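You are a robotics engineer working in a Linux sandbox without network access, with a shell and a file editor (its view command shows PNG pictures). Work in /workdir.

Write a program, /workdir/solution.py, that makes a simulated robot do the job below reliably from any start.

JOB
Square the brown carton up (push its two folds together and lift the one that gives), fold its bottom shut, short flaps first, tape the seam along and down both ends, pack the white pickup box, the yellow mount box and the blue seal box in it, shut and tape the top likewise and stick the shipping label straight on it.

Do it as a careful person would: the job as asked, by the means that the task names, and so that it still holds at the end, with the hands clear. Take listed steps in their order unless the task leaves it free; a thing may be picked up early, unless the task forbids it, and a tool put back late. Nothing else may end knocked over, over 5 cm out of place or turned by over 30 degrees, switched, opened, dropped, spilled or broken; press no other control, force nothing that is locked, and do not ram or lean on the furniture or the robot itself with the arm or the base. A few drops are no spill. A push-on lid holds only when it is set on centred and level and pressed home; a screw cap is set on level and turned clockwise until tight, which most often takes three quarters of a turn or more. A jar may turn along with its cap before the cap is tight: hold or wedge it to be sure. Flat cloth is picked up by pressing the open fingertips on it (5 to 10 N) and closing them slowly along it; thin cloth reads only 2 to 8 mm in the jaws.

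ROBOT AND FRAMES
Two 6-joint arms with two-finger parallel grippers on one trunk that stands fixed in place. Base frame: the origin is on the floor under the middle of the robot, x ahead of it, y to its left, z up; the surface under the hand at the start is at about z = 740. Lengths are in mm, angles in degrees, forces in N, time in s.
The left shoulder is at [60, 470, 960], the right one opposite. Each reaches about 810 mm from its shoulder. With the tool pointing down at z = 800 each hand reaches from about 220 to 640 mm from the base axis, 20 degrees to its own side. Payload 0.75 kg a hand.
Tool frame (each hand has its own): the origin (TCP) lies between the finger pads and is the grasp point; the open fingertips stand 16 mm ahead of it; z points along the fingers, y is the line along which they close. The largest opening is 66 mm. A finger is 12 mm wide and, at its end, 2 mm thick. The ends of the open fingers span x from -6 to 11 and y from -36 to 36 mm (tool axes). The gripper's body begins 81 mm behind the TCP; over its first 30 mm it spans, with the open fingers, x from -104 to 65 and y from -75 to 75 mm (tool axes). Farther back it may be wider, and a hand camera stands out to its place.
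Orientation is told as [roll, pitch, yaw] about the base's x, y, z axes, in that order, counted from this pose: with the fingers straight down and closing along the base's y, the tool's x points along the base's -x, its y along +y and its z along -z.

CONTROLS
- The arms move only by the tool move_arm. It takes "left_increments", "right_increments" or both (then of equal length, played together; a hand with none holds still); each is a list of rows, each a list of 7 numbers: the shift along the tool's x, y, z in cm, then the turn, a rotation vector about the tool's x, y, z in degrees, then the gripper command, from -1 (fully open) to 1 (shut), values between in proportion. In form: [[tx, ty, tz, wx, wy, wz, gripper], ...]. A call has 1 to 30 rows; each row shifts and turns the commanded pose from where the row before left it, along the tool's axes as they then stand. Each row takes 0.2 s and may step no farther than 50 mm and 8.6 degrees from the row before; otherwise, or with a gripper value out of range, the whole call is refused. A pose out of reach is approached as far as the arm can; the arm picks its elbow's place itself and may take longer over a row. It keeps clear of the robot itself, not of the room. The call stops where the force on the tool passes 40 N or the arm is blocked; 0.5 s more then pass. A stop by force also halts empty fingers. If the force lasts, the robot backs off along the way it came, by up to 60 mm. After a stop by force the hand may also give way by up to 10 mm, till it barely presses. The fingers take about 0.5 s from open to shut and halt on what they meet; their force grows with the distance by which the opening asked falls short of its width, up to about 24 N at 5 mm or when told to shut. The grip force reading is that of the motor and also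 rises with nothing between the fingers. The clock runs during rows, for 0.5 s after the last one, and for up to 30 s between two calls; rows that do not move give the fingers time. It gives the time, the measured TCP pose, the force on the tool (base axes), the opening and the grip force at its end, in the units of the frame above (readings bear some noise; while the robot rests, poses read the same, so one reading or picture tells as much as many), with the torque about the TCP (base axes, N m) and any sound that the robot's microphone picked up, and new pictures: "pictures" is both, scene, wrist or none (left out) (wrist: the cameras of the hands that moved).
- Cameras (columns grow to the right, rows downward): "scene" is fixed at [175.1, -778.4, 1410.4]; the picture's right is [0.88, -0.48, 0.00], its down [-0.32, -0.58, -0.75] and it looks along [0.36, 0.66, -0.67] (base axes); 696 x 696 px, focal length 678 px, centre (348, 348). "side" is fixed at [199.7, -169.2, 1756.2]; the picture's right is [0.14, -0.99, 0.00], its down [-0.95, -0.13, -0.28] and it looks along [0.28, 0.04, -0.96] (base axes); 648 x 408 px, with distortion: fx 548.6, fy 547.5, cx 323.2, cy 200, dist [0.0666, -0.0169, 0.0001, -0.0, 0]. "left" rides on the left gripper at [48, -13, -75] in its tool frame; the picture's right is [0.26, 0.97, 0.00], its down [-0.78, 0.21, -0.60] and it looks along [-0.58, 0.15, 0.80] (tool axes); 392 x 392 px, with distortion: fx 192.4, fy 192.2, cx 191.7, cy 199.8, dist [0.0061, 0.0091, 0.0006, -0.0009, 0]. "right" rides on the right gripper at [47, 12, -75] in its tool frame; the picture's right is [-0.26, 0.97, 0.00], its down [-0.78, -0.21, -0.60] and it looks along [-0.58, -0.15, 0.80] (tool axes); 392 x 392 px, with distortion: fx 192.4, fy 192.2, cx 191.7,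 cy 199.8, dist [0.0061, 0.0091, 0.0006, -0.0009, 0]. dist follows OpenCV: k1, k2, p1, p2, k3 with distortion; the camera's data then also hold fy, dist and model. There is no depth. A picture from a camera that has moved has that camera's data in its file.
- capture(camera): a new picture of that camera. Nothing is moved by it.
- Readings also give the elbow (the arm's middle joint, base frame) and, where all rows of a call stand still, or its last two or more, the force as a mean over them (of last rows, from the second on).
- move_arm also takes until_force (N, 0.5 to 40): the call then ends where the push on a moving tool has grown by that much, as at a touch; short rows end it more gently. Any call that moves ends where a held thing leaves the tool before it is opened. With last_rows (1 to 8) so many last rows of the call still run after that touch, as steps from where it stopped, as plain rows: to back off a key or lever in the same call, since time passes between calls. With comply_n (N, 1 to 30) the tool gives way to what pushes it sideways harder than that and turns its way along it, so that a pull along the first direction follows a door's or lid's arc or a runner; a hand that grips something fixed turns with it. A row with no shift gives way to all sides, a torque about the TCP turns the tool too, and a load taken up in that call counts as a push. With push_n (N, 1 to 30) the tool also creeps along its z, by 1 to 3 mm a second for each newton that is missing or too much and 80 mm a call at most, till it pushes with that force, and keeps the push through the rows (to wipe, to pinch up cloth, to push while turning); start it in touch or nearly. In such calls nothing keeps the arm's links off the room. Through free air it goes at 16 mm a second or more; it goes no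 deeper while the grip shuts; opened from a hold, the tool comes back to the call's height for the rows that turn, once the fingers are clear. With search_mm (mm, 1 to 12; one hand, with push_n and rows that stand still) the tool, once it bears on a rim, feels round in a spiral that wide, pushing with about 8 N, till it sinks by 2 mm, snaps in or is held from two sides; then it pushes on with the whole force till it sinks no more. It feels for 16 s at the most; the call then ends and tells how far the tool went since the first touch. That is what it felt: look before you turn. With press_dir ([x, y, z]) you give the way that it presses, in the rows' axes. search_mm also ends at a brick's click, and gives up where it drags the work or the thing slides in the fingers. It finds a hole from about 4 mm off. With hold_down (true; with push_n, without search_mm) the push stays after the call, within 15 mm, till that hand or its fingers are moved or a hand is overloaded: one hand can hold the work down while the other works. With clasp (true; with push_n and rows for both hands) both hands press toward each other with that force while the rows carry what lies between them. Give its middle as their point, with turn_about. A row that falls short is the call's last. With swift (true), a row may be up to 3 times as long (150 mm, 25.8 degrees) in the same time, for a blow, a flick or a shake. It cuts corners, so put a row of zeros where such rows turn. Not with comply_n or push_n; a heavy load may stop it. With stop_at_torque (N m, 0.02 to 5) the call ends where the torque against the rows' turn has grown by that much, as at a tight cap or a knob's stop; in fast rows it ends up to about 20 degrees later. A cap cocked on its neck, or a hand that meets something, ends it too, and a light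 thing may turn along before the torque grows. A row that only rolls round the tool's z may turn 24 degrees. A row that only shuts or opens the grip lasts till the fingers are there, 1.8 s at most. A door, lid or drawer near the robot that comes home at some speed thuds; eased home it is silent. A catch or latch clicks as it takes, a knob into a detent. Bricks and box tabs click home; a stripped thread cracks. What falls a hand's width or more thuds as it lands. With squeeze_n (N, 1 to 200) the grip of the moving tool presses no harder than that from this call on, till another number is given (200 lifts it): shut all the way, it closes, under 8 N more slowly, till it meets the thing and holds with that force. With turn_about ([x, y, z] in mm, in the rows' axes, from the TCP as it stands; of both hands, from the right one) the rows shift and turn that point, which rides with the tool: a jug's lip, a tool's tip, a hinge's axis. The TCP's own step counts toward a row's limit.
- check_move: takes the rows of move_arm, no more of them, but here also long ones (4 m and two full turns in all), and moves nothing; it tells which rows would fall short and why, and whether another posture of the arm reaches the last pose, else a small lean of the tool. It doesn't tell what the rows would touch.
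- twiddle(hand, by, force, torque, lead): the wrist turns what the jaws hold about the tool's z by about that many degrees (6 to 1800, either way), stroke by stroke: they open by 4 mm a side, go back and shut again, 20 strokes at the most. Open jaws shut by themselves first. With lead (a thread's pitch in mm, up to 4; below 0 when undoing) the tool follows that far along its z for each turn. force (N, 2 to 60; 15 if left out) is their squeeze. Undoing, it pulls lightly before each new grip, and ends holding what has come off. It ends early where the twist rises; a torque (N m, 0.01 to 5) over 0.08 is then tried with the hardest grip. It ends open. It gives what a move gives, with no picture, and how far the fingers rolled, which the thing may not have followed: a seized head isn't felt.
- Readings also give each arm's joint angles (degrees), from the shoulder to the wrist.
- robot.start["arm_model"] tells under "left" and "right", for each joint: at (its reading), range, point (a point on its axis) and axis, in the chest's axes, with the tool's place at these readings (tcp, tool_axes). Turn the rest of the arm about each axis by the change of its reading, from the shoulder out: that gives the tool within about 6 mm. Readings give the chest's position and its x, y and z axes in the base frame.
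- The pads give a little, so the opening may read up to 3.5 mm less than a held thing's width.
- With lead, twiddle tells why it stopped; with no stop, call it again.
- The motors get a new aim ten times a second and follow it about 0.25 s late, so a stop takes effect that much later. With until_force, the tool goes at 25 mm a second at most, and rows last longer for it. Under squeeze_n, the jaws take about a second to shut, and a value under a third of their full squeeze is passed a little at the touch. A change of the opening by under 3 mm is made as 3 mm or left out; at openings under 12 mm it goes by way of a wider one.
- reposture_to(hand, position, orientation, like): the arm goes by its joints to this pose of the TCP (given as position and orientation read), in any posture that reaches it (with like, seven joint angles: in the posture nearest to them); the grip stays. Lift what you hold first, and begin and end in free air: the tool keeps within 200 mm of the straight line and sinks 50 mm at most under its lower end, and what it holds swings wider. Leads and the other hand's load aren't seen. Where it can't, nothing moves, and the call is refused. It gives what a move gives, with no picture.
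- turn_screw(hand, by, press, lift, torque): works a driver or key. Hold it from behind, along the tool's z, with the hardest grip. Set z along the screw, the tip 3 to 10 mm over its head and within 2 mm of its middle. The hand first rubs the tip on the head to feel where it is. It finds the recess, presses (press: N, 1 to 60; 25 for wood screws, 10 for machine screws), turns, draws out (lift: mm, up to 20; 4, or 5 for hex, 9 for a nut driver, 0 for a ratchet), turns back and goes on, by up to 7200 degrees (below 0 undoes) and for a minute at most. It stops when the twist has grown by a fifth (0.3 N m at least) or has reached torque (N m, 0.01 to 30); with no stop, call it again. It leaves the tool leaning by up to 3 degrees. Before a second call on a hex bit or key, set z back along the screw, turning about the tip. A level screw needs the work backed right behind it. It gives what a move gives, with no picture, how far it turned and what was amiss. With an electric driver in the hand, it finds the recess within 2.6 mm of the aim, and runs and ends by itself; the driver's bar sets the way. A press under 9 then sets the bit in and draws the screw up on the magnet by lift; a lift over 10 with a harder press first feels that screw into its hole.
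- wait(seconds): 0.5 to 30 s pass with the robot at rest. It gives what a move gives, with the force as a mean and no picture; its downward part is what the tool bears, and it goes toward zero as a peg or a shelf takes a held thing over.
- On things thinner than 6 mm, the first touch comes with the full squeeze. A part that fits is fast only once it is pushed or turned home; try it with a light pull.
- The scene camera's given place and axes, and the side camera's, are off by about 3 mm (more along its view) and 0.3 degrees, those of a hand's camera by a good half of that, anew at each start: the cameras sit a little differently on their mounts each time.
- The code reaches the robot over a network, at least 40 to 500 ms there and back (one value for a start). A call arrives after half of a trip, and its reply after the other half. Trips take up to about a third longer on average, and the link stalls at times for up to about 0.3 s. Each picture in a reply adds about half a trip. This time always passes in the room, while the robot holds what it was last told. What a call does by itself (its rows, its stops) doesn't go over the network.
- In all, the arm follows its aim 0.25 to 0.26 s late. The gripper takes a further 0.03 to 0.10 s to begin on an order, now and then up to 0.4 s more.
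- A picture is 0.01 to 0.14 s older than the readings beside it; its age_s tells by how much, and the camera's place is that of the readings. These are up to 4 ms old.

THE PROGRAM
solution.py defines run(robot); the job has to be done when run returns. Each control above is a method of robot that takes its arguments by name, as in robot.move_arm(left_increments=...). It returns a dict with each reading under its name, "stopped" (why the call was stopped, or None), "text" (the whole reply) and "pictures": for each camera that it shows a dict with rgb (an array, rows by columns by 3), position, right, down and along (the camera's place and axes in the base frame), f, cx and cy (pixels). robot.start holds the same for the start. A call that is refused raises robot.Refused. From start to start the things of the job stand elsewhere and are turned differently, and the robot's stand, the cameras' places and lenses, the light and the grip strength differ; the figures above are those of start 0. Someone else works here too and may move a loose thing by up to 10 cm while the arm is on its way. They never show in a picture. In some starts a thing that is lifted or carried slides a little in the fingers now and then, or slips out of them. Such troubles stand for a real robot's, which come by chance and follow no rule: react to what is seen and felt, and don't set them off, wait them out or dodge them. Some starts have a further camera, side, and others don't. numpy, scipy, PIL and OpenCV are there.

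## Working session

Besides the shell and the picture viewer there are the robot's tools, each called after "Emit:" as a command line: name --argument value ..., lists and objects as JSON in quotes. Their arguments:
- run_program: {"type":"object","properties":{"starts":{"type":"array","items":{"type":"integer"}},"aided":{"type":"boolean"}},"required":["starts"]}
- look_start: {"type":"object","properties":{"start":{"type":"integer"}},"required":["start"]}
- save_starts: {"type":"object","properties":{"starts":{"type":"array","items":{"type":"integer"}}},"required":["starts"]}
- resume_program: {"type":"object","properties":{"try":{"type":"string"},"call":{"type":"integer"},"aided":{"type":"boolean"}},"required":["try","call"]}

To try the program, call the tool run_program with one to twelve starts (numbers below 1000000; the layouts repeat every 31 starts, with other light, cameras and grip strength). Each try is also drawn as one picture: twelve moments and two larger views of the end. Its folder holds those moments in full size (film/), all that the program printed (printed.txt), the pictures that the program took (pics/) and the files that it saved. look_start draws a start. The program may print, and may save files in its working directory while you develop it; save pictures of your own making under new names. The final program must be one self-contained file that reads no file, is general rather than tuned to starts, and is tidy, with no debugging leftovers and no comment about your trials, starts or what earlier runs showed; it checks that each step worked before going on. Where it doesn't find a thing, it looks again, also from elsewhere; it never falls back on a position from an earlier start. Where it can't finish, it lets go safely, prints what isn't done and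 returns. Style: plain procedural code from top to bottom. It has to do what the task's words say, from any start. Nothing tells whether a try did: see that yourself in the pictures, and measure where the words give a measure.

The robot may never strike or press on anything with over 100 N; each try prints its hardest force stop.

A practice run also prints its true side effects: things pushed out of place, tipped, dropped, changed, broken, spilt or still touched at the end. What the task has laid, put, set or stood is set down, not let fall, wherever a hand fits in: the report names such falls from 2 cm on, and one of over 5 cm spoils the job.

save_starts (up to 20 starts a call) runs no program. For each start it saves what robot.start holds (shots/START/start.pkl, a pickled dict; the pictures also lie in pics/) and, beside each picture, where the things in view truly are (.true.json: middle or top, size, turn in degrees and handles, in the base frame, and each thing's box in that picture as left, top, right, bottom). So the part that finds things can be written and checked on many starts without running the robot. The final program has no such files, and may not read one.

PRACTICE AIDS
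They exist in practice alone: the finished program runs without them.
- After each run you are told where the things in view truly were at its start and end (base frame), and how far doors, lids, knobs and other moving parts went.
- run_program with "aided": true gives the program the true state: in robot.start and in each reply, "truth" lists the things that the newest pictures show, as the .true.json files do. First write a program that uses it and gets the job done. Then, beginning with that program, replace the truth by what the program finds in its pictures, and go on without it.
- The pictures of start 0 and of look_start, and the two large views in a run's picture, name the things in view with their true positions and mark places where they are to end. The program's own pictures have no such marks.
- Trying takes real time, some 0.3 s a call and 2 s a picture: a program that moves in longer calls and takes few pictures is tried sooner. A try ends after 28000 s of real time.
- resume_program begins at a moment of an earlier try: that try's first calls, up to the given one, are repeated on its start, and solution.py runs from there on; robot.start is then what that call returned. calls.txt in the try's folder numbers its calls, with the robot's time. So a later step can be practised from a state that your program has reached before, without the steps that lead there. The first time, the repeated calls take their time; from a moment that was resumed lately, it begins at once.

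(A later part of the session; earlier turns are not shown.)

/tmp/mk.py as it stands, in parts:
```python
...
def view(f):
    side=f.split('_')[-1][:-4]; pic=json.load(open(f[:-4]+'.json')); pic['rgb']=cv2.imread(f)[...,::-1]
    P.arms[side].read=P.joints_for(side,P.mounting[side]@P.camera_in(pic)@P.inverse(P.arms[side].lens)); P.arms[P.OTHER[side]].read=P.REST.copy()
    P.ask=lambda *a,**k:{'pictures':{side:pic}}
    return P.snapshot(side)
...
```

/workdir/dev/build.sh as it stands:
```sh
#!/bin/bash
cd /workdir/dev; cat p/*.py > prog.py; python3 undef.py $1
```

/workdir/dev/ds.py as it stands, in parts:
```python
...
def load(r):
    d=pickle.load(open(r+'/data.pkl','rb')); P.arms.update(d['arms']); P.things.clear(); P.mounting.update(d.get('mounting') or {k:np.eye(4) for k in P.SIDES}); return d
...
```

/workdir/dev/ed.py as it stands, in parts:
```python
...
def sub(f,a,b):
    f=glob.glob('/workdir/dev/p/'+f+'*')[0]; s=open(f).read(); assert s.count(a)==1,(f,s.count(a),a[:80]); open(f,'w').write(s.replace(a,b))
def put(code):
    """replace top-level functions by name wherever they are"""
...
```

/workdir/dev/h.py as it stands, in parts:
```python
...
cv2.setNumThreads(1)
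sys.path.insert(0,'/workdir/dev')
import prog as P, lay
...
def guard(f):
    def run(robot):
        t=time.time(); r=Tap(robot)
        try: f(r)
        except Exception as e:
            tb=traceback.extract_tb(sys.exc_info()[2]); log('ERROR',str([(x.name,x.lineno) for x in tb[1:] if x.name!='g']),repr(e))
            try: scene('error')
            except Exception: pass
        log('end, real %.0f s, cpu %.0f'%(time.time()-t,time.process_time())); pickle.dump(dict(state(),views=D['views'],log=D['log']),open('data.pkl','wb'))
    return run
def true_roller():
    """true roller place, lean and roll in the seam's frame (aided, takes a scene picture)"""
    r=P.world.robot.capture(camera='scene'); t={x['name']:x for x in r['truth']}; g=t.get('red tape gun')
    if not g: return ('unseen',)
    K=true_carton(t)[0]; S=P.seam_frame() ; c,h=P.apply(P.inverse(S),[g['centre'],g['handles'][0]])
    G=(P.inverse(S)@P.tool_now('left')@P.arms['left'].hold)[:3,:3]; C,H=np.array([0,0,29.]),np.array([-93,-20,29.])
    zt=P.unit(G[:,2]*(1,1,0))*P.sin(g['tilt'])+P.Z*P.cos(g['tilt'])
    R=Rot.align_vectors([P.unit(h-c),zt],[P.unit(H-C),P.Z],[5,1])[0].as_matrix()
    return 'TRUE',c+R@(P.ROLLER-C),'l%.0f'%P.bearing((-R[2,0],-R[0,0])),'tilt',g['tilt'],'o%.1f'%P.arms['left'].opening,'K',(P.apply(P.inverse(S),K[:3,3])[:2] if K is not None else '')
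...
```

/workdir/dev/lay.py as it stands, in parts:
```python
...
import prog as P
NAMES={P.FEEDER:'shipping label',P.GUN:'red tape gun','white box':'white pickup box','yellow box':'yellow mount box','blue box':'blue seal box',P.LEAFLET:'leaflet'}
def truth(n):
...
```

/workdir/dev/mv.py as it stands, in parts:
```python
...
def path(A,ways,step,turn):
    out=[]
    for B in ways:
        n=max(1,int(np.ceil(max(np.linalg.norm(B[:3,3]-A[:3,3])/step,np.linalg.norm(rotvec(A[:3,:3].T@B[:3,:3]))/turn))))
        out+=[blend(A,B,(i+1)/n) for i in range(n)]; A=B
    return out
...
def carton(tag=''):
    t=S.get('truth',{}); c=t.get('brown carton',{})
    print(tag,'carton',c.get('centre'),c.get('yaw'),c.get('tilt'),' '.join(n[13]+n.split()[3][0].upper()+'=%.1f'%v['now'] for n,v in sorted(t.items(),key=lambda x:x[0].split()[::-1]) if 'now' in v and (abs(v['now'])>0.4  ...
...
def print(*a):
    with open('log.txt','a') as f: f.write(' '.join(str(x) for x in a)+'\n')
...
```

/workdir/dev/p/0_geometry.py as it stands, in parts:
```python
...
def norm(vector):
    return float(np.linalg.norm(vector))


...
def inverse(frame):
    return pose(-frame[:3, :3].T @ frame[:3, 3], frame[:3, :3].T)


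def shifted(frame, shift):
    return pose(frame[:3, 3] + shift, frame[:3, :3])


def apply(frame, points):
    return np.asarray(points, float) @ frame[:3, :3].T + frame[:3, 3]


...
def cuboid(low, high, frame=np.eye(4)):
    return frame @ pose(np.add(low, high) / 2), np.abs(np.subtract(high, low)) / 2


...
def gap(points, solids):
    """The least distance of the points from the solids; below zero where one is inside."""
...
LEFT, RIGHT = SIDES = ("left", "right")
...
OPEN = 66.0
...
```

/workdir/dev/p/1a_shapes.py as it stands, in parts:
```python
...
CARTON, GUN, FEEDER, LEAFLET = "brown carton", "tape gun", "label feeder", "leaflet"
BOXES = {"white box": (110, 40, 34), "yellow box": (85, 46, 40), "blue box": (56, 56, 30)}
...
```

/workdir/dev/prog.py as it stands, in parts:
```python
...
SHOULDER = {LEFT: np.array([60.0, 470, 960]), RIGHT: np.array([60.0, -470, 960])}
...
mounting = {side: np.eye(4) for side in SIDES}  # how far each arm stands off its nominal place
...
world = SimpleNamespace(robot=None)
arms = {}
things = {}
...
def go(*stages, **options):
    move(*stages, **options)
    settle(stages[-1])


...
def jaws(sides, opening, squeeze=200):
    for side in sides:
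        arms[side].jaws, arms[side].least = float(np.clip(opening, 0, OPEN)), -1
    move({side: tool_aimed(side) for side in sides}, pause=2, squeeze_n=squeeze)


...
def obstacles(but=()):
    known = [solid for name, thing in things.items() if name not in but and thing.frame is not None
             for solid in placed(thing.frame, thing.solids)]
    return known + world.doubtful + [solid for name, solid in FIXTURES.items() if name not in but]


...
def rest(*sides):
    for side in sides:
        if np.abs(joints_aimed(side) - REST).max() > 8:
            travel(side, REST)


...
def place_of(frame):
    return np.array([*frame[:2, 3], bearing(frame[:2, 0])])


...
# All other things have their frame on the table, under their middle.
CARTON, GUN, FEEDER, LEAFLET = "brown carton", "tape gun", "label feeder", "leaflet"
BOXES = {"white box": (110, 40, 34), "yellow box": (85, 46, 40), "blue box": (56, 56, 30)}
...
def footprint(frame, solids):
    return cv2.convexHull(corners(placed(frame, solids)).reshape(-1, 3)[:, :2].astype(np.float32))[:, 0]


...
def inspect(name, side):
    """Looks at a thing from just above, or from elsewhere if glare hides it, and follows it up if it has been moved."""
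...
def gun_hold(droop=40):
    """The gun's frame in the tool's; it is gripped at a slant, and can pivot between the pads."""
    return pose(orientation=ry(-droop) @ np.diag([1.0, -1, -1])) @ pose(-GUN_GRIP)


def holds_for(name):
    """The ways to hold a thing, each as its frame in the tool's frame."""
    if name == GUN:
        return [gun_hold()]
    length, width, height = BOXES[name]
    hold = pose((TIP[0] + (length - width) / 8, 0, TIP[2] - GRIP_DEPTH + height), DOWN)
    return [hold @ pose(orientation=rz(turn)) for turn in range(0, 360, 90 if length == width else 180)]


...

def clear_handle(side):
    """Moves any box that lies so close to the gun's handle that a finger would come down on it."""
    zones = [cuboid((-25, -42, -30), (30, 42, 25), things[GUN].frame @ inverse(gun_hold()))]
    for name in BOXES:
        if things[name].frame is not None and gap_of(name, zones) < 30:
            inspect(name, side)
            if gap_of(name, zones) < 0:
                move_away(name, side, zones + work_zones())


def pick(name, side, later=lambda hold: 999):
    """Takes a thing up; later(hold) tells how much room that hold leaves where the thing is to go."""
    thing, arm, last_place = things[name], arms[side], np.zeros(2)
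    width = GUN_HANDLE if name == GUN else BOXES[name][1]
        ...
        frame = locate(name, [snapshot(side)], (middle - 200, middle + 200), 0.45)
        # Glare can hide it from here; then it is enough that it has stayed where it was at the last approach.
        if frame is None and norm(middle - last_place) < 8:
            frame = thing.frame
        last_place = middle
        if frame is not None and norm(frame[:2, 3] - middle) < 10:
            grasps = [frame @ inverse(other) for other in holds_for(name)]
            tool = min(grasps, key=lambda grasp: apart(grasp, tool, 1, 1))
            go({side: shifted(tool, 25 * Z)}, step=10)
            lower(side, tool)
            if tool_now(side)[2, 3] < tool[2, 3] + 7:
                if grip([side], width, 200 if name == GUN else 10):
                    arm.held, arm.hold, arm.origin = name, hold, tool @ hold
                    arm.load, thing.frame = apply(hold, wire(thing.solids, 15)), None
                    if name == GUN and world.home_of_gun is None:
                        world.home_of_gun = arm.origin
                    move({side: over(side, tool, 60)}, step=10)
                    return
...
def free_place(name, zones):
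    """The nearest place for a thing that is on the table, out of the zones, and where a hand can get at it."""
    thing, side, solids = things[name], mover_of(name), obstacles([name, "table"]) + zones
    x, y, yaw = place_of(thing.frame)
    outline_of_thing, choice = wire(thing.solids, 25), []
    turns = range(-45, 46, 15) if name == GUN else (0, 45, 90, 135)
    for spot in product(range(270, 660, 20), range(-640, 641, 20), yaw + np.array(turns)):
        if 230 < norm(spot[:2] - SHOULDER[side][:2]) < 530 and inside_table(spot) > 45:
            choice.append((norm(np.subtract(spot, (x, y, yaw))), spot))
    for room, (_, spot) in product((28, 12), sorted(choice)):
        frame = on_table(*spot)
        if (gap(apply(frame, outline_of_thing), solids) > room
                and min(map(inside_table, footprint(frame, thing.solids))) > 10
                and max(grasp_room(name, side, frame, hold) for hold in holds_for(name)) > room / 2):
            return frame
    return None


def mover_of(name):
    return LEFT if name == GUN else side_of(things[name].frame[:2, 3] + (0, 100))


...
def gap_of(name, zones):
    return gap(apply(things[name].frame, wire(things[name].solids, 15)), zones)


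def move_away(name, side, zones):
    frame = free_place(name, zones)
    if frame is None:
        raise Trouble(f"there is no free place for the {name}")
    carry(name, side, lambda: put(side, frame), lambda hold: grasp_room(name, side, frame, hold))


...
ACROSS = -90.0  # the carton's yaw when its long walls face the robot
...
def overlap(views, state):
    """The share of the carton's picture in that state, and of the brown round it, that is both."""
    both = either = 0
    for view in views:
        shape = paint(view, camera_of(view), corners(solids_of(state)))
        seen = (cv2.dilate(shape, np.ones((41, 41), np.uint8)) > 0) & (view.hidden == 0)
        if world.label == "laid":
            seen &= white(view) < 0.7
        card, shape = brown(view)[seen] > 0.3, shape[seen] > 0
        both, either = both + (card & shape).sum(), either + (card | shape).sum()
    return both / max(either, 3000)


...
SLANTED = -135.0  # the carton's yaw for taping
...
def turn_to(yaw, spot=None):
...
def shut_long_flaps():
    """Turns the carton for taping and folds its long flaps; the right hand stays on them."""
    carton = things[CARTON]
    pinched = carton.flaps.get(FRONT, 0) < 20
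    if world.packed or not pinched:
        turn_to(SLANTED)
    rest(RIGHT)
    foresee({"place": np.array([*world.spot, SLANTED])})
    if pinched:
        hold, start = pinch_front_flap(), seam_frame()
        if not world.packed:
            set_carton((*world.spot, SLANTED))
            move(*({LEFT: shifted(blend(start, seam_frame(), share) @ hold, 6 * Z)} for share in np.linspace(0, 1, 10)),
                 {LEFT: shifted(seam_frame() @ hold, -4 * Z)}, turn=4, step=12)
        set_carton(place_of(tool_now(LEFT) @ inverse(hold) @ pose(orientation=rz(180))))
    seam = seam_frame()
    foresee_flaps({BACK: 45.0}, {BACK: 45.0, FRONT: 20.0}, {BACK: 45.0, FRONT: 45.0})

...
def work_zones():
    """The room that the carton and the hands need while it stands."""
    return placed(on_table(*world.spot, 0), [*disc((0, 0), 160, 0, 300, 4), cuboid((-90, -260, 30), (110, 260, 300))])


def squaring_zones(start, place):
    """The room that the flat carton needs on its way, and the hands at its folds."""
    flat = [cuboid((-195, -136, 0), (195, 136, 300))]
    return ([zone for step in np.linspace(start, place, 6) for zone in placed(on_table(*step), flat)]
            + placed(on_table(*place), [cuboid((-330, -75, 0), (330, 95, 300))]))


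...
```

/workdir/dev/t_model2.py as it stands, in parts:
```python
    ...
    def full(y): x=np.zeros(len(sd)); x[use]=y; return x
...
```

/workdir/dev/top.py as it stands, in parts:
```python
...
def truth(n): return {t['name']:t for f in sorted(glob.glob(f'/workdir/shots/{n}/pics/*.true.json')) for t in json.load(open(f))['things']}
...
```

View /tmp/a.png

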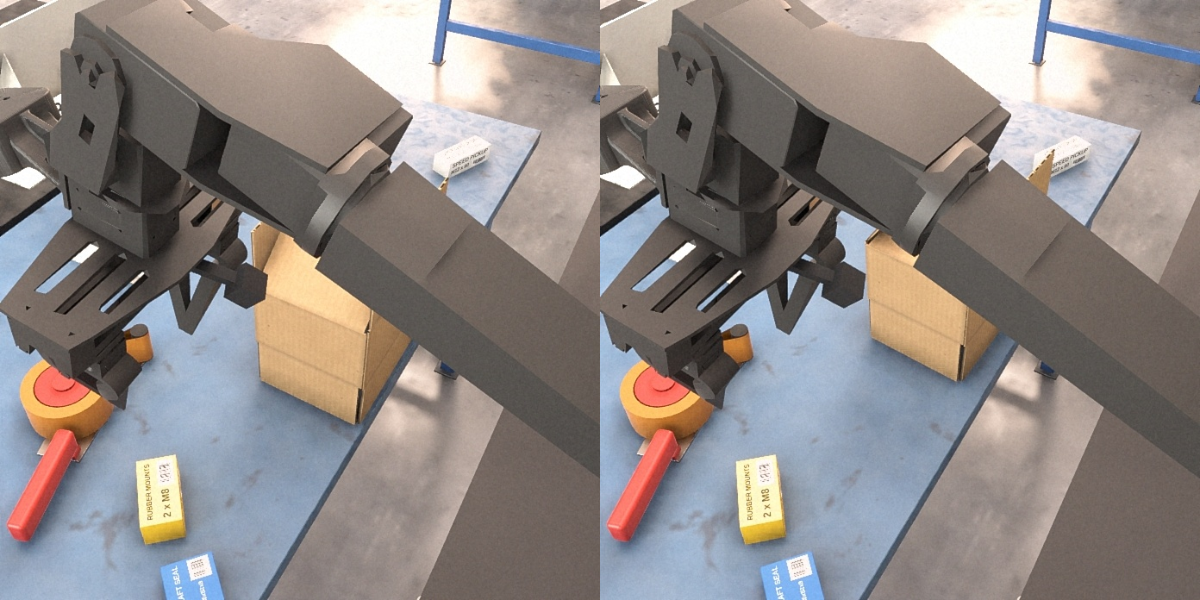

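```bash
cd /workdir; cat > /tmp/t3.py <<'E'
import sys; sys.path.insert(0,'/workdir/dev')
from h import *
for f in sorted(glob.glob('/workdir/runs/09[048]_*/data.pkl')):
    d=pickle.load(open(f,'rb')); last={}; run=f.split('/')[3]
    log=open(f.replace('data.pkl','log.txt')).read().split('\n')
    held=[(int(l.split()[0]),l) for l in log if '>> put' in l or '>> slide_free' in l or 'slipped' in l or '>> pack' in l or '>> lies' in l]
    for v in d['views']:
        for n,t in v.truth.items():
            if n in('white pickup box','yellow mount box','blue seal box','red tape gun','label feeder') and 'centre' in t:
                p=np.array([*t['centre'],t.get('turn',t.get('yaw',0))],float)
                if n in last and np.hypot(*(p-last[n][0])[:2])>15 and not any(last[n][1]<=c<=v.call and '>> pack ' not in l for c,l in held) and abs(p[2]-last[n][0][2])<3:
                    print(run,n,last[n][1],v.call,v.tag,p-last[n][0])
                last[n]=(p,v.call)
E
python3 /tmp/t3.py 2>&1 | tail -30
```

```text
098_start233 blue seal box 868 887 swing [ 42. -14.   0. -41.]
098_start233 white pickup box 998 1017 swing [ 17. -32.   0.  44.]
098_start233 yellow mount box 998 1017 swing [45. 12.  0. 43.]
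098_start233 blue seal box 998 1017 swing [-38.  21.   0.  44.]
098_start237 white pickup box 674 692 swing [-18.  34.   0. -41.]
098_start237 yellow mount box 674 692 swing [-45.  -5.   0. -41.]
098_start237 blue seal box 674 692 swing [ 35. -15.   0. -41.]
098_start237 white pickup box 801 823 swing [ 14. -30.   0.  43.]
098_start237 yellow mount box 801 823 swing [42. 10.  0. 42.]
098_start237 blue seal box 801 823 swing [-40.  19.   0.  43.]
098_start29 yellow mount box 124 130 pick [-8. 95.  0.  1.]
098_start29 white pickup box 754 774 swing [-13.  35.   0. -41.]
098_start29 yellow mount box 754 774 swing [-37.  -5.   0. -41.]
098_start29 blue seal box 754 774 swing [ 40. -15.   0. -41.]
098_start29 white pickup box 894 913 swing [ 23. -31.   0.  46.]
098_start29 yellow mount box 894 913 swing [47. 11.  0. 45.]
098_start29 blue seal box 894 913 swing [-37.  22.   0.  45.]
098_start53 white pickup box 734 754 swing [-19.  35.   0. -42.]
098_start53 yellow mount box 734 754 swing [-45.  -5.   0. -42.]
098_start53 blue seal box 734 754 swing [ 35. -14.   0. -42.]
098_start53 white pickup box 869 889 swing [ 22. -31.   0.  45.]
098_start53 yellow mount box 869 889 swing [49. 13.  0. 45.]
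098_start53 blue seal box 869 889 swing [-37.  21.   0.  45.]
098_start54 blue seal box 621 625 pick [  5. -61.   0.   0.]
098_start54 white pickup box 715 735 swing [-15.  39.   0. -43.]
098_start54 yellow mount box 715 735 swing [-39.  -2.   0. -42.]
098_start54 blue seal box 715 735 swing [ 39. -16.   0. -41.]
098_start54 white pickup box 850 869 swing [ 26. -37.   0.  47.]
098_start54 yellow mount box 850 869 swing [51. 10.  0. 47.]
098_start54 blue seal box 850 869 swing [-35.  22.   0.  47.]
```

```bash
cd /workdir; python3 /tmp/t3.py 2>&1 | grep -v " swing \| put \|tape_is\|shut_long\|start_back\|fold_short\|lay_label\|peel_label" | tail -30; echo; python3 /tmp/t3.py | grep -v " swing " | awk '{print $7}' | sort | uniq -c
```

```text
090_start13 blue seal box 650 657 pick [-19.  55.   0.  -1.]
090_start17 blue seal box 212 219 pick [ 97. -12.   0.   5.]
090_start27 blue seal box 634 638 pick [55. 35.  0. -2.]
094_start114 white pickup box 660 664 pick [-22.  50.   0.   0.]
094_start120 blue seal box 123 130 pick [ 1. 58.  0. -1.]
094_start131 blue seal box 625 630 pick [-2. 56.  0. -5.]
094_start132 white pickup box 102 107 pick [-54. -12.   0.   0.]
094_start60 white pickup box 103 107 pick [-24. -87.   0.   4.]
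098_start230 yellow mount box 122 126 pick [78. -8.  0.  0.]
098_start29 yellow mount box 124 130 pick [-8. 95.  0.  1.]
098_start54 blue seal box 621 625 pick [  5. -61.   0.   0.]

     11 pick
```

```bash
cd /workdir; ls -d runs/*start30 runs/*start61 runs/*start26 runs/*start8; cat > /tmp/t4.py <<'E'
import sys; sys.path.insert(0,'/workdir/dev')
from h import *
run=sys.argv[1]
cks=sorted(int(f.split('ck')[-1][:-4]) for f in glob.glob(f'/workdir/runs/{run}/ck*.pkl'))
log=open(f'/workdir/runs/{run}/log.txt').read().split('\n')
call=[int(l.split()[0]) for l in log if '>> drag' in l or '>> push_folds' in l][0]
c=pickle.load(open(f'/workdir/runs/{run}/ck{call}.pkl','rb'))
P.arms.update(c['arms']); P.things.update(c['things']); P.mounting.update(c['mounting']); vars(P.world).update(c['world'])
im=np.full((900,1400,3),255,np.uint8); px=lambda p:np.round(np.stack([700-np.asarray(p)[...,1],900-np.asarray(p)[...,0]],-1)).astype(np.int32)
cv2.polylines(im,[px(P.world.table)],True,(0,0,0),2)
for n,t in P.things.items():
    for s in t.solids: cv2.polylines(im,[px(P.footprint(t.frame,[s]))],True,(0,0,200),1)
for z in P.work_zones()+P.squaring_zones(P.place_of(P.things[P.CARTON].frame),P.world.flat_place): cv2.polylines(im,[px(P.footprint(np.eye(4),[z]))],True,(0,150,0),1)
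for s in P.SHOULDER.values():
    for r in (230,530): cv2.circle(im,tuple(px(s).tolist()),r,(200,100,0),1)
cv2.imwrite('/tmp/a.png',im); print({n:P.place_of(t.frame) for n,t in P.things.items()},P.world.spot,P.world.flat_place)
E
python3 /tmp/t4.py 090_start30; cat dev/p/8_pack.py | sed -n 1,135p
```

```text
runs/069_start30
runs/069_start8
runs/070_start26
runs/072_start26
runs/086_start8
runs/088_start26
runs/088_start30
runs/092_start61


# ---------------------------------------------------------------- turning the carton over and packing it

# Each box's place in the seam's frame.
SLOTS = {"white box": (-44, 29), "yellow box": (-50, -29), "blue box": (55, 0)}


def tip_over():
    """Rolls the carton between both hands onto its side, with its open flaps towards the robot."""
    carton = things[CARTON]
    turn_to(ACROSS)
    start = carton.frame @ pose(orientation=rx(90) @ rz(180))
    lifted = pose((world.spot[0] + 10, start[1, 3], TABLE + 185), rz(90))
    end = pose((world.spot[0] + 45, start[1, 3], TABLE + SHORT / 2 + CARD), rz(90) @ rx(90))

    def hands(frame, out=0, push=0):
        """Open fingertips on both end walls."""
        frame = frame @ pose((0, 35, -8), rx(18))
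        stage = {side: frame @ aimed(-way * (END + out) * X, way * X, way * Y) for side, way in SIGN.items()}
        return {side: pushing(side, stage[side], way * push * frame[:3, 0]) for side, way in SIGN.items()}

    lying = {"upright": False, "skew": 180 - carton.skew, "flaps": {(wall, FAR_END): 90.0 for wall in HINGE}}
    foresee({**lying, "place": np.array([*end[:2, 3], ACROSS])})
    jaws(SIDES, 46)
    bring(raised(hands(start, 35), 90))
    go(hands(start, 30), hands(start, 10), step=15)
    move(hands(start), hands(start, push=11), step=4.5)
    move(hands(lifted, push=11), step=10)
    move(*(hands(lifted @ pose(orientation=rx(angle)), push=11) for angle in range(6, 91, 6)), step=15, turn=8)
    move(hands(shifted(end, 25 * Z), push=11), step=15)
    move(hands(end, push=11), step=6)
    move(hands(end), hands(end, 25), step=6)
    move(raised(hands(end, 40), 110))
    vars(carton).update(lying)
    set_carton((*end[:2, 3], ACROSS))
    measure_carton()
    if carton.upright:
        raise Trouble("the carton did not go over")


def spread_long_flaps():
    """Bends the long flaps outwards, to make room for the hand."""
    seam = seam_frame()

    def inside(angle, off=0, push=0):
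        stage = {}
        for side in SIDES:
            way = SIGN[side]
            point, inward = on_long_flap(way, 0, -angle, 58, -7.5 - off)
            tool = seam @ aimed(point, (way * sin(37), way * 0.1, -cos(37)), -way * Y)
            stage[side] = pushing(side, tool, -push * seam[:3, :3] @ inward)
        return stage

    foresee_flaps({FRONT: -16.0, BACK: -16.0})
    jaws(SIDES, 0)
    bring(raised(inside(0, 18), 60))
    go(inside(0, 18), step=15)
    move(inside(0), *(inside(angle, push=min(7, angle / 2)) for angle in range(8, 41, 8)), step=7)
    move(inside(20), inside(0, 12), step=10)
    move(raised(inside(0, 12), 70))
    bend({FRONT: -16.0, BACK: -16.0})
    measure_carton()


def pack(name):
    """Stands a box in its slot; the hand leans towards the carton's middle."""
    thing, (x, y) = things[name], SLOTS[name]
    side = side_of(thing.frame[:2, 3])
    rest(OTHER[side])
    pick(name, side)
    arm, seam = arms[side], seam_frame()
    orientation = axes((np.sign(x) * sin(8) * (name != "white box"), np.sign(y) * sin(15), -1), -np.sign(x) * Y)
    box = pose(orientation=orientation) @ arm.hold
    low, high = corners(placed(box, thing.solids))[0].min(0), corners(placed(box, thing.solids))[0].max(0)
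    floor = -2 * HINGE["front"] + CARD
    tool = seam @ pose((x - (low[0] + high[0]) / 2, y - (low[1] + high[1]) / 2, floor - low[2]), orientation)
    travel(side, over(side, tool, 200))
    go({side: over(side, tool, 95)}, step=20)
    go({side: shifted(tool, 35 * Z)}, step=10)
    move({side: shifted(tool, 5 * Z)}, step=8)
    note("packed", apply(inverse(tool), tool_now(side)[:3, 3]))
    if not near({side: tool}, 45):
        raise Trouble(f"the {name} does not go into the carton")
    let_go(side, arm.opening + 10)
    move({side: shifted(tool, 30 * Z)}, step=8)
    move({side: over(side, tool, 95)}, {side: over(side, tool, 200)}, step=20)


def lies_inside(name):
    """Whether a look from above shows the box in the carton: each box is bluer than the card by its own amount."""
    least, most = {"white box": (0.25, 0.8), "yellow box": (-9, -0.45), "blue box": (0.8, 9)}[name]
    floor = seam_frame() @ pose(-2 * HINGE["front"] * Z)
    rest(RIGHT)
    view = look_at(LEFT, floor[:3, 3], 0, 0, 260, 8)
    spots = apply(floor, list(product(range(-105, 106, 5), range(-70, 71, 5), [35])))
    pixels = project(view, camera_of(view), spots)[0]
    pixels = pixels[sample(view.hidden, pixels, 0, 1) == 0]
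    hue = sample(np.log((view.colour[..., 2] + 5) / (view.colour[..., 0] + 5)), pixels)
    hue -= np.median(hue)
    note("inside", name, 25 * ((least < hue) & (hue < most)).sum())
    return ((least < hue) & (hue < most)).sum() > 35


def pack_boxes():
    for name in SLOTS:
        if name not in world.packed:
            if world.packing == name and lies_inside(name):
                world.flaws.append(f"the {name} may have fallen into the carton")
            else:
                turn_to(ACROSS)
                if max(things[CARTON].flaps.get(flap, 0) for flap in (FRONT, BACK)) > -4 and not world.packed:
                    spread_long_flaps()
                world.packing = name
                pack(name)
            things[name].frame = None
            world.packed.append(name)
    measure_carton()


# ---------------------------------------------------------------- the label

def label_place():
    """The frame of the label on the carton: on the nearer long flap, as the leaflet draws it."""
    return seam_frame() @ pose((0, 32, CARD))


def label_pinch(frame, x, z, tilt, aside):
    """The right hand's pads at x and z of a label's frame, pointing along it, but tilted down and turned aside."""
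    return {RIGHT: frame @ aimed(np.array([x, 0, z]), (cos(tilt), 0, -sin(tilt)), Z, PAD) @ turned(ry(aside), PAD)}


def dab(x, z, press=0):
    return {LEFT: pushing(LEFT, label_place() @ leaning(np.array([x, 0, z]), 20, 225, -45), -press * Z)}
Traceback (most recent call last):
  File "/tmp/t4.py", line 5, in <module>
    log=open(f'/workdir/runs/{run}/log.txt').read().split('\n')
        ~~~~^^^^^^^^^^^^^^^^^^^^^^^^^^^^^^^^
FileNotFoundError: [Errno 2] No such file or directory: '/workdir/runs/090_start30/log.txt'
```

View /tmp/a.png

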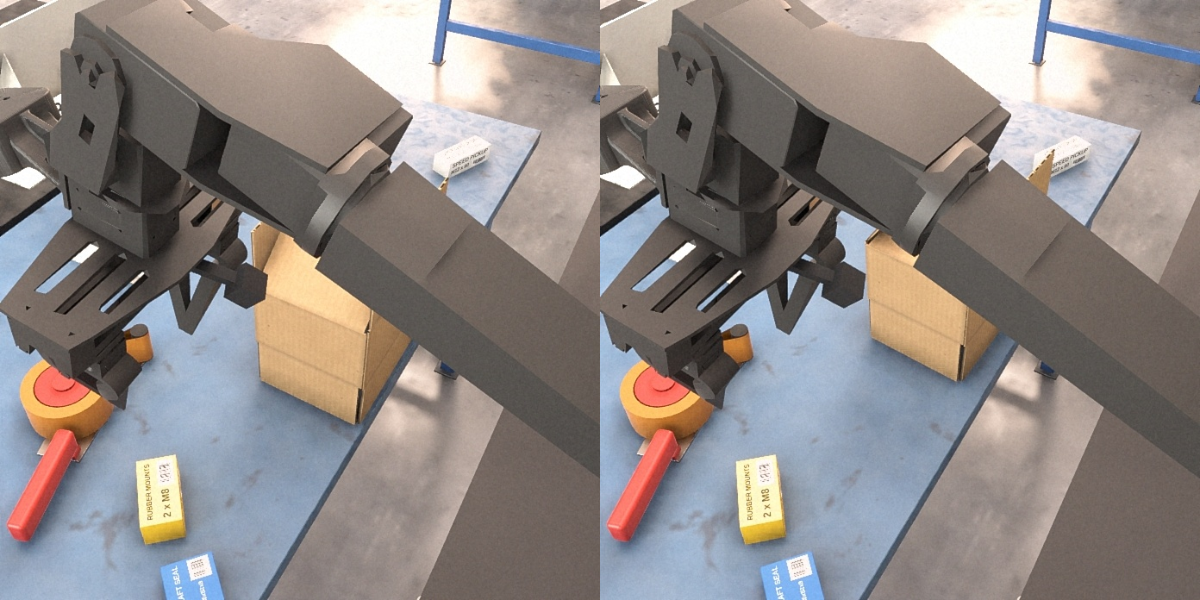

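```bash
cd /workdir; python3 /tmp/t4.py 088_start30; grep -n "plan\|>> put\|>> pick\|SAY" runs/088_start30/log.txt | head -12 | cut -c1-150; sed -n 95,251p dev/p/3_survey.py
```

```text
{'brown carton': array([ 463., -201.,  -90.]), 'label feeder': array([ 492., -500.,   -0.]), 'tape gun': array([552., 320., -51.]), 'white box': array([ 342., -550.,   18.]), 'yellow box': array([350., 340.,  26.]), 'blue box': array([550., 401.,  57.]), 'leaflet': array([ 740., -205.,    0.])} [388.  10.] [415. -90. -90.]
10:84 155 plan 285 [388 10] [463 -201 -90] [415 -90 -90] 0
11:84 155 >> pick tape gun left
14:99 188 >> put left
15:107 199 >> pick yellow box left
18:121 220 >> put left
19:127 228 >> pick blue box left
22:142 249 >> put left
71:386 726 >> pick tape gun left
104:442 825 >> put left
123:584 1136 >> pick white box right
129:611 1180 >> pick yellow box left
135:637 1221 >> pick blue box left
        goal = gaze(np.array([x, -SIGN[side] * y, TABLE]), tilt, 0, SIGN[side] * roll, 350)
        if room_for([{side: goal}]) > 15:
            views.append(view_from(side, goal))
    return views


def survey():
    """Views of the whole table within reach."""
    spots = (240, 520, -10, 0), (420, 500, 8, 20), (620, 380, 25, 0), (460, 150, 15, 0), (250, 220, -8, -20)
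    return sweep(LEFT, spots) + sweep(RIGHT, spots)


def second_survey():
    """Views of the table from elsewhere."""
    spots = (330, 600, 0, 80), (560, 520, 20, -70), (330, 380, 0, -80), (560, 220, 22, 60), (330, 90, 5, 70)
    return sweep(RIGHT, spots) + sweep(LEFT, spots)


def calibration_views(side, target, count=7):
    """Views of the target from postures that differ as much as they can."""
    rest(OTHER[side])
    solids, choice = obstacles(), []
    for tilt, turn, roll, distance in product((5, 25, 45), range(-60, 61, 30), range(-135, 181, 45), (190, 280)):
        joints = joints_for(side, gaze(target, tilt, bearing(target - SHOULDER[side]) + turn, roll, distance))
        if margin(joints) > 12 and joints[2] > 25 and joints[4] > 20 and clearance(side, [joints], solids) > 50:
            choice.append(joints)
    weight, chosen = np.array([3, 3, 2, 1.2, 1.2, 0.6]), [np.median(choice, axis=0)]
    for _ in range(count):
        chosen.append(max(choice, key=lambda joints: min(norm((joints - other) * weight) for other in chosen)))
    return [view_from(side, joints) for joints in sorted(chosen[1:], key=lambda joints: joints[5])]


def spot_flat_carton(views):
    evidence, points = from_above(views, lambda view: 2 * brown(view) - 0.5, TABLE + 8, WORKSPACE, 8)
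    stencil = oblong(LONG + SHORT, 2 * (HINGE["front"] + FLAP), 40)
    place, merit = best_place(evidence, points, stencil, 290, range(-180, 0, 4))
    return place if merit > 0.35 else None


def calibrate(views, place):
    """Finds the errors of the joints' readings and of the cameras' and arms' mounts from the flat carton's outline."""
    boxes = corners(FLAT_SHAPE)

    def scene(values):
        for side, own in zip(SIDES, values[3:].reshape(2, -1)):
            arms[side].offset, arms[side].mount = own[:6], arms[side].lens @ pose(own[6:9], rotation(own[9:12]))
            mounting[side] = pose(own[12:15]) @ turned(rotation([*own[15:], 0]), SHOULDER[side])
        return [camera_of(view) for view in views], apply(on_table(*values[:3]), boxes)

    spread = np.array([25, 25, 6] + 2 * ([4] * 6 + [1.5] * 3 + [0.2] * 3 + [2.5] * 3 + [0.4] * 2))
    values, support, _ = fit(views, brown, scene, [*place] + [0] * 34, spread, reaches=(30, 20, 12, 6, 3, 2.5))
    scene(values)
    return values[:3], support


def slot_first(views, place):
    """The flat carton's place, turned so that the slots of its upper layer lie on the side of its negative x."""
    def dark(x):
        slots = apply(on_table(*place), [(x, y, 3 * CARD) for y in (-105, -90, -75, 75, 90, 105)])
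        shades = []
        for view in views:
            pixels = project(view, camera_of(view), slots)[0]
            shades += list(sample(view.red, pixels)[sample(view.hidden, pixels, 0, 1) == 0])
        return -np.median(shades)
    return place if dark((SHORT - LONG) / 2) > dark((LONG - SHORT) / 2) else place + (0, 0, 180)


def find_table(views):
    """Notes the outline of the table's top, and the leaflet that stands on it."""
    evidence, points = from_above(views, tabletop, TABLE, ((100, -800), (880, 800)), 5)
    top = cv2.morphologyEx((evidence > 0.5).astype(np.uint8), cv2.MORPH_OPEN, np.ones((5, 5), np.uint8))
    _, parts, sizes, _ = cv2.connectedComponentsWithStats(top)
    top = np.isin(parts, 1 + np.flatnonzero(sizes[1:, cv2.CC_STAT_AREA] > 1500))
    world.table = cv2.convexHull(points[top][:, :2].astype(np.float32))
    covered = np.zeros(top.shape)
    cv2.fillConvexPoly(covered, cv2.convexHull(np.argwhere(top)[:, ::-1].astype(np.int32)), 1)
    place, merit = best_place(blot(covered * (1 - evidence), points), points, leaflet_stencil, 250, range(-40, 41, 2))
    note(LEAFLET, place, merit)
    if merit > 0.6:
        things[LEAFLET] = SimpleNamespace(frame=on_table(*place), solids=SHAPES[LEAFLET])


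def inside_table(point):
    return cv2.pointPolygonTest(world.table, (float(point[0]), float(point[1])), True)


def find_things():
    things.clear()
    for side, arm in arms.items():
        arm.offset, arm.mount, mounting[side] = np.zeros(6), arm.lens, np.eye(4)
    things["unseen"] = SimpleNamespace(frame=np.eye(4), solids=UNSEEN)
    views = survey()
    if spot_flat_carton(views) is None:
        views += second_survey()
    place = spot_flat_carton(views)
    if place is None:
        raise Trouble("the flat carton is not in sight")
    for side in (RIGHT, LEFT):
        views += calibration_views(side, np.array([*place[:2], TABLE]))
    place, support = calibrate(views, place)
    note("calibrated", place, support)
    if support < 0.85:
        raise Trouble("the views of the flat carton do not agree")
    views = [develop(view) for view in views]
    del things["unseen"]
    things[CARTON] = SimpleNamespace(upright=False, skew=FLAT, flaps={}, others=[])
    set_carton(slot_first(views, place))
    for name in LOOKS:
        things[name] = SimpleNamespace(frame=None, solids=SHAPES[name])
    for name in (FEEDER, GUN):
        things[name].frame = locate(name, views, least_support=0.3)
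    find_table(views)
    for name in BOXES:
        things[name].frame = locate(name, views, least_support=0.15)
    for name in LOOKS:
        if things[name].frame is None:
            search(name)
    for name in BOXES:
        side = side_of(things[name].frame[:2, 3])
        rest(OTHER[side])
        inspect(name, side)


def search(name):
    views = []
    for look in (second_survey, survey):
        views += look()
        frame = locate(name, views, least_support=0.15 if name in BOXES else 0.3)
        if frame is not None:
            things[name].frame = frame
            return
    raise Trouble(f"the {name} is not in sight")


def inspect(name, side):
    """Looks at a thing from just above, or from elsewhere if glare hides it, and follows it up if it has been moved."""
    thing, ways = things[name], ((5, 0, 0), (30, 0, 60), (28, 80, 40), (28, -80, 40), (-15, 0, 80))
    distance = 190 if name == GUN else 120
    for attempt, (tilt, turn, back) in enumerate(2 * ways):
        if attempt == len(ways):
            search(name)
        for _ in range(3):
            middle, frame = apply(thing.frame, LOOKS[name][1] * Z), None
            with suppress(OutOfSight):
                view = look_at(side, middle, tilt, bearing(middle - SHOULDER[side]) + turn, distance + back)
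                frame = locate(name, [view], (middle[:2] - 290, middle[:2] + 290))
            if frame is None:
                break
            thing.frame = frame
            if norm(frame[:2, 3] - middle[:2]) < 25:
                return
    raise Trouble(f"the {name} is not clearly seen")


def note(*values):
    pass
```

View /tmp/a.png

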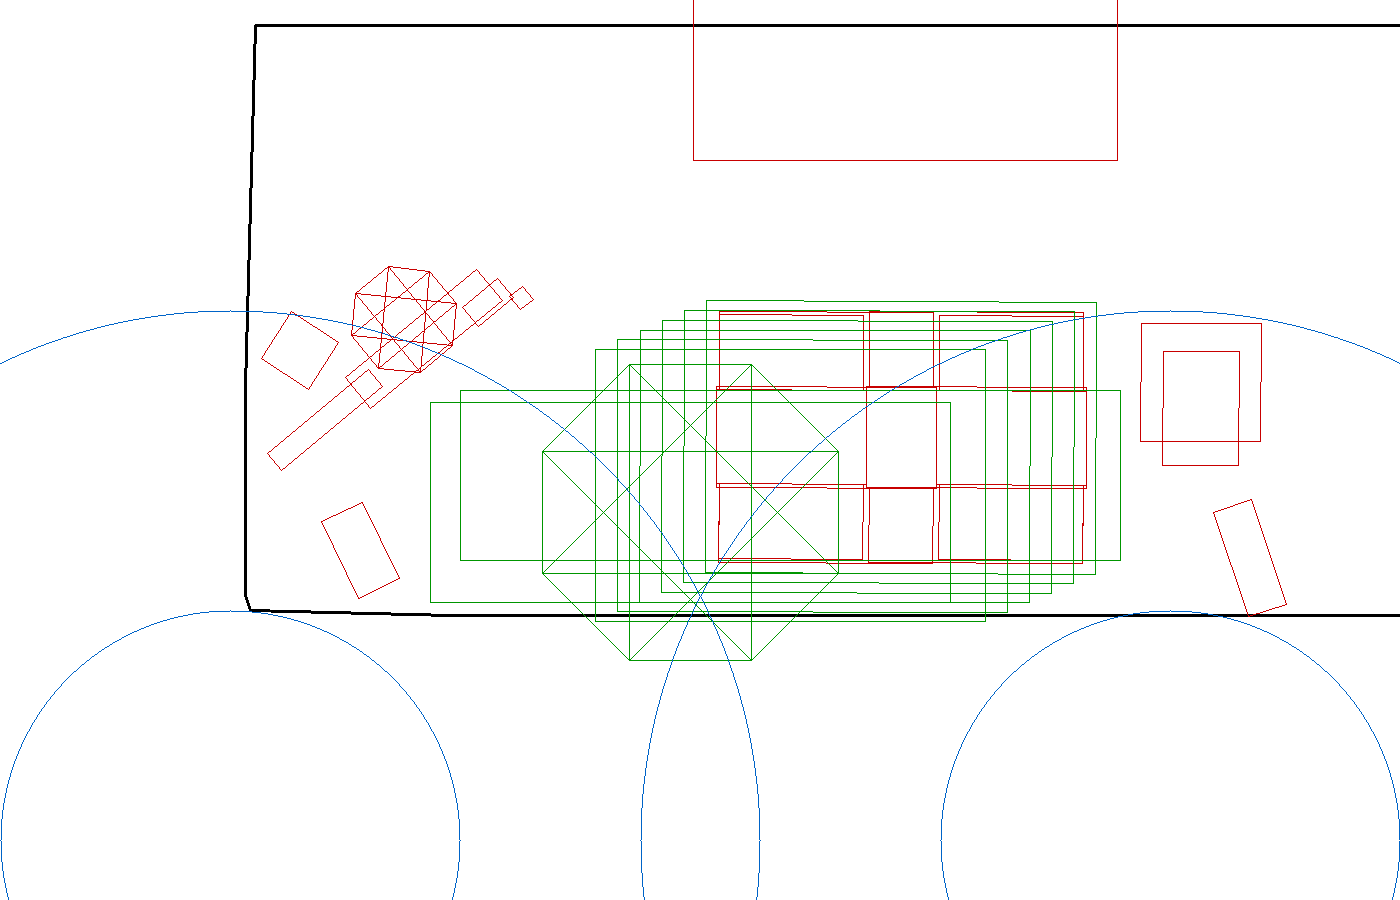

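```bash
cd /workdir/dev; cat ed.py; sed -n 80,140p dryrun.py; cat mock.py | head -70; sed -n 40,67p p/2_vision.py
```

```text
import re,glob
def sub(f,a,b):
    f=glob.glob('/workdir/dev/p/'+f+'*')[0]; s=open(f).read(); assert s.count(a)==1,(f,s.count(a),a[:80]); open(f,'w').write(s.replace(a,b))
def put(code):
    """replace top-level functions by name wherever they are"""
    for part in re.split(r'\n\n\n(?=def )',code.strip('\n')):
        name=re.match(r'def (\w+)',part).group(1); hit=0
        for f in sorted(glob.glob('/workdir/dev/p/*.py')):
            s=open(f).read(); m=re.search(r'^def %s\(.*?\n(?=\n*(?:[^\s)]|\Z))'%name,s,re.S|re.M)
            if m: open(f,'w').write(s[:m.start()]+part.rstrip('\n')+'\n'+s[m.end():]); hit+=1; last=f; prev=name
        if not hit:
            s=open(last).read(); m=re.search(r'^def %s\(.*?\n(?=\n*(?:[^\s)]|\Z))'%prev,s,re.S|re.M); open(last,'w').write(s[:m.end()]+'\n\n'+part.rstrip('\n')+'\n'+s[m.end():]); prev=name
def drop(name):
    for f in sorted(glob.glob('/workdir/dev/p/*.py')):
        s=open(f).read(); m=re.search(r'^def %s\(.*?\n(?=[^\s)]|\Z)'%name,s,re.S|re.M)
        if m: open(f,'w').write(s[:m.start()]+s[m.end():])
if __name__=='__main__':
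    for n in sys.argv[1:]: dry(int(n),verbose=len(sys.argv)<3)
import sys,os,glob,json,importlib.util,pickle,numpy as np
sys.path.insert(0,'/workdir/dev')
from scipy.spatial.transform import Rotation as Rot
import prog as P, lay
class Mock:
    class Refused(Exception): pass
    def __init__(s,n):
        s.start=pickle.load(open(f'/workdir/shots/{n}/start.pkl','rb')); s.start['truth']=list(lay.truth(n).values()); s.t=0
        s.q={k:np.delete(s.start[k+'_joint angles'],2) for k in P.SIDES}; s.o={k:66. for k in P.SIDES}
        s.T={k:P.pose(s.start[k+'_position'],Rot.from_euler('xyz',s.start[k+'_orientation'],degrees=True).as_matrix()@P.DOWN) for k in P.SIDES}
        s.lens={k:P.inverse(s.T[k])@P.camera_in(s.start['pictures'][k]) for k in P.SIDES}; s.watch=None
    def rep(s):
        r={'stopped':None,'clock':s.t}
        for k in P.SIDES:
            q=s.q[k]; r.update({k+'_position':list(s.T[k][:3,3]),k+'_orientation':list(Rot.from_matrix(s.T[k][:3,:3]@P.DOWN).as_euler('xyz',degrees=True)),k+'_joint angles':[q[0],q[1],0,*q[2:]],k+'_force':[0,0,0],k+'_opening':s.o[k]})
        return r
    def move_arm(s,**kw):
        n=max(len(kw.get(k+'_increments') or []) for k in P.SIDES)
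        for i in range(n):
            for k in P.SIDES:
                for row in (kw.get(k+'_increments') or [])[i:i+1]:
                    assert np.linalg.norm(row[:3])<=5.001 and np.linalg.norm(row[3:6])<=8.6 and abs(row[6])<=1,row
                    s.T[k]=s.T[k]@P.pose(np.array(row[:3])*10,P.rotation(row[3:6])); s.q[k]=P.joints_for(k,s.T[k],s.q[k]); s.o[k]=33*(1-row[6])
            if s.watch: s.watch(s)
        s.t+=0.8+0.2*n; return s.rep()
    def capture(s,camera):
        p=dict(s.start['pictures'][camera]); C=s.T[camera]@s.lens[camera]; p.update(position=C[:3,3],right=C[:3,0],down=C[:3,1],along=C[:3,2]); return {'pictures':{camera:p}}
    def wait(s,seconds): s.t+=seconds; return s.rep()
    def reposture_to(s,**k): s.t+=0.8; return s.rep()
if __name__=='__main__':
    os.makedirs('/tmp/dry',exist_ok=True); os.chdir('/tmp/dry'); open('log.txt','w')
    sp=importlib.util.spec_from_file_location('sol','/workdir/solution.py'); m=importlib.util.module_from_spec(sp); sp.loader.exec_module(m)
    for n in sys.argv[1:]: m.run(Mock(int(n)))
    print(open('log.txt').read()[-1500:])
    read = joints_for(side, mounting[side] @ camera_in(picture) @ inverse(arm.lens), arm.read)
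    view = SimpleNamespace(side=side, read=arm.read.copy() if read is None else read,
                           focal=np.array([picture["f"], picture.get("fy", picture["f"])]),
                           centre=np.array([picture["cx"], picture["cy"]]) - 0.5)
    matrix = np.vstack([np.column_stack([np.diag(view.focal), view.centre]), Z])
    distortion = np.asarray(picture.get("dist", np.zeros(5)), float)
    view.rgb = cv2.undistort(np.ascontiguousarray(picture["rgb"]), matrix, distortion)
    view.opening, view.other = arm.opening, (arms[other].read.copy(), arms[other].opening)
    return develop(view)


def develop(view):
    """Marks what the robot hides in the view, and gives its colours as logarithms of their ratio to the table's."""
    other = OTHER[view.side]
    tool, points, _ = chain(other, view.other[0] + arms[other].offset)
    limbs = [point + 28 * CORNERS for link in (1, 2) for point in np.linspace(points[link], points[link + 1], 8)]
    stand = corners([cuboid((60, y, 790), (170, y + 100, 825)) for y in range(-600, 600, 100)])
    hidden = paint(view, camera_of(view), [apply(tool, hand_points(view.other[1])), *limbs, *stand])
    finger = FINGER_SHADE + Y * view.opening / 2
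    hidden |= paint(view, arms[view.side].lens, [finger, finger * (1, -1, 1)])
    view.hidden = cv2.dilate(hidden | (view.rgb.max(2) == 0).astype(np.uint8), np.ones((9, 9), np.uint8))
    view.hidden[:3] = view.hidden[-3:] = view.hidden[:, :3] = view.hidden[:, -3:] = 1
    view.colour = gaussian_filter(view.rgb.astype(np.float32), (0.6, 0.6, 0))
    bluish = (brown(view) < -0.6) & (view.hidden == 0)
    table = np.median(view.colour[bluish], axis=0) if bluish.sum() > 1500 else np.array([105, 135, 175])
    view.red, view.green, view.blue = np.moveaxis(np.log((view.colour + 20) / (table + 20)).astype(np.float32), 2, 0)
    return view
```

```bash
cd /workdir/dev; cat > /tmp/e.py <<'E'
from ed import *
put('''def clear_handle(side):
    """Moves any box that a finger would come down on at the gun's handle, and tells how wide the fingers may open."""
    opening = OPEN
    for name in BOXES:
        if things[name].frame is not None and gap_of(name, handle_zones()) < 30:
            inspect(name, side)
            if gap_of(name, handle_zones()) < 0:
                if free_place(name, work_zones()) is None:
                    opening = 40
                else:
                    move_away(name, side, work_zones())
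    return opening
''')
sub('4_','''def clear_handle(side):''','''def handle_zones():
    """The room that the open fingers need at the handle of the lying gun."""
    frame = things[GUN].frame
    return [] if frame is None else [cuboid((-25, -42, -30), (30, 42, 25), frame @ inverse(gun_hold()))]


def clear_handle(side):''')
sub('4_','''        if name == GUN:
            clear_handle(side)
''','''        opening = clear_handle(side) if name == GUN else OPEN
''')
sub('4_','''            go({side: shifted(tool, 25 * Z)}, step=10)
''','''            if opening < OPEN:
                jaws([side], opening)
            go({side: shifted(tool, 25 * Z)}, step=10)
''')
sub('4_','''    thing, side, solids = things[name], mover_of(name), obstacles([name, "table"]) + zones
    x, y, yaw = place_of(thing.frame)
''','''    thing, side, solids = things[name], mover_of(name), obstacles([name, "table"])
    zones = zones if name == GUN else zones + handle_zones()
    x, y, yaw = place_of(thing.frame)
''')
sub('4_','''        if (gap(apply(frame, outline_of_thing), solids) > room
''','''        points = apply(frame, outline_of_thing)
        if (gap(points, solids) > room and gap(points, zones) > room - 10
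''')
sub('6_','''        turn_to(SLANTED)
    rest(RIGHT)
''','''        turn_to(SLANTED)
    elif norm(carton.frame[:2, 3] - world.spot) > 35:
        turn_to(ACROSS)
    rest(RIGHT)
''')
sub('5_','''    """The share of the carton's picture in that state, and of the brown round it, that is both."""
''','''    """The share of the carton's picture in that state, and of the brown round it, that is both; glare is left out."""
''')
sub('5_','''        if world.label == "laid":
''','''        seen &= view.colour.min(2) < 220
        if world.label == "laid":
''')
E
PYTHONPATH=. python3 /tmp/e.py; ./build.sh x; grep -n "^def gap" -A14 p/0_geometry.py; sed -n 1,94p p/1a_shapes.py | sed -n 40,94p
```

```text
unused ['box_look', 'run', 'standing']
long []
143:def gap(points, solids):
144-    """The least distance of the points from the solids; below zero where one is inside."""
145-    least = 999.0
146-    for middle, half in solids:
147-        out = np.abs((points - middle[:3, 3]) @ middle[:3, :3]) - half
148-        least = min(least, (np.linalg.norm(np.maximum(out, 0), axis=1) + np.minimum(out.max(1), 0)).min())
149-    return least
150-
151-
152-# ---------------------------------------------------------------- the arms' build
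153-
154-LEFT, RIGHT = SIDES = ("left", "right")
155-OTHER = {LEFT: RIGHT, RIGHT: LEFT}
156-SIGN = {LEFT: -1, RIGHT: 1}
157-SHOULDER = {LEFT: np.array([60.0, 470, 960]), RIGHT: np.array([60.0, -470, 960])}
    return np.array([*frame[:2, 3], bearing(frame[:2, 0])])


def carton_frame(place, upright, solids):
    """The frame of a carton that lies on its front wall, or stands on its far end, at this x, y and yaw."""
    attitude = pose(orientation=rx(-90 * upright))
    return on_table(*place) @ shifted(attitude, -corners(placed(attitude, solids))[..., 2].min() * Z)


def set_carton(place=None):
    carton = things[CARTON]
    carton.solids = carton_shape(carton.skew, carton.flaps)
    carton.frame = carton_frame(place_of(carton.frame) if place is None else place, carton.upright, carton.solids)


def carton_state(**changes):
    carton = things[CARTON]
    now = {"place": place_of(carton.frame), "upright": carton.upright, "skew": carton.skew, "flaps": dict(carton.flaps)}
    return SimpleNamespace(**{**now, **changes})


def solids_of(state):
    solids = carton_shape(state.skew, state.flaps)
    return placed(carton_frame(state.place, state.upright, solids), solids)


def foresee(*changes):
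    """Notes the states in which the next action may leave the carton, besides the one that it is in."""
    things[CARTON].others = [carton_state(**change) for change in ({}, *changes)]


def foresee_flaps(*bends):
    foresee(*({"flaps": {**things[CARTON].flaps, **flaps}} for flaps in bends))


def is_shut(end):
    return things[CARTON].flaps.get(("front", end), 0) > 75


# All other things have their frame on the table, under their middle.
CARTON, GUN, FEEDER, LEAFLET = "brown carton", "tape gun", "label feeder", "leaflet"
BOXES = {"white box": (110, 40, 34), "yellow box": (85, 46, 40), "blue box": (56, 56, 30)}
FLAT_SHAPE = placed(pose((CARD + SHORT * sin(FLAT) / 2) * Z), carton_shape(FLAT))

LABEL = cuboid((-57, -38, 74.5), (57, 38, 75))
GUN_RED = disc((37, 7.5), 37.8, 52.5, 53.5) + [cuboid((-151, -31.5, 15), (-21.5, -9, 42))]
GUN_WEIGHT, GUN_MIDDLE = 4.2, np.array([25, -5, 29])
ROLLER, ROLLER_RADIUS = np.array([141.5, -50.5, 29]), 12.0
SHAPES = {
    GUN: [*disc((37, 7.5), 55, 0, 58, 4), cuboid((-153, -31, 14), (-22, -9, 44)), cuboid((-45, -40, 0), (125, 0, 4)),
          cuboid((90, -45, 0), (135, -20, 56)), *disc(ROLLER[:2], ROLLER_RADIUS, 0, 56, 2)],
    FEEDER: [cuboid((-33, -60, 0), (85, 60, 75)), cuboid((-57, -38, 0), (57, 38, 75))],
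    LEAFLET: [cuboid((0, -212, 0), (110, 212, 325), pose(orientation=ry(35))), cuboid((0, -212, 0), (195, 212, 20))],
    **{name: standing(size) for name, size in BOXES.items()}}
```

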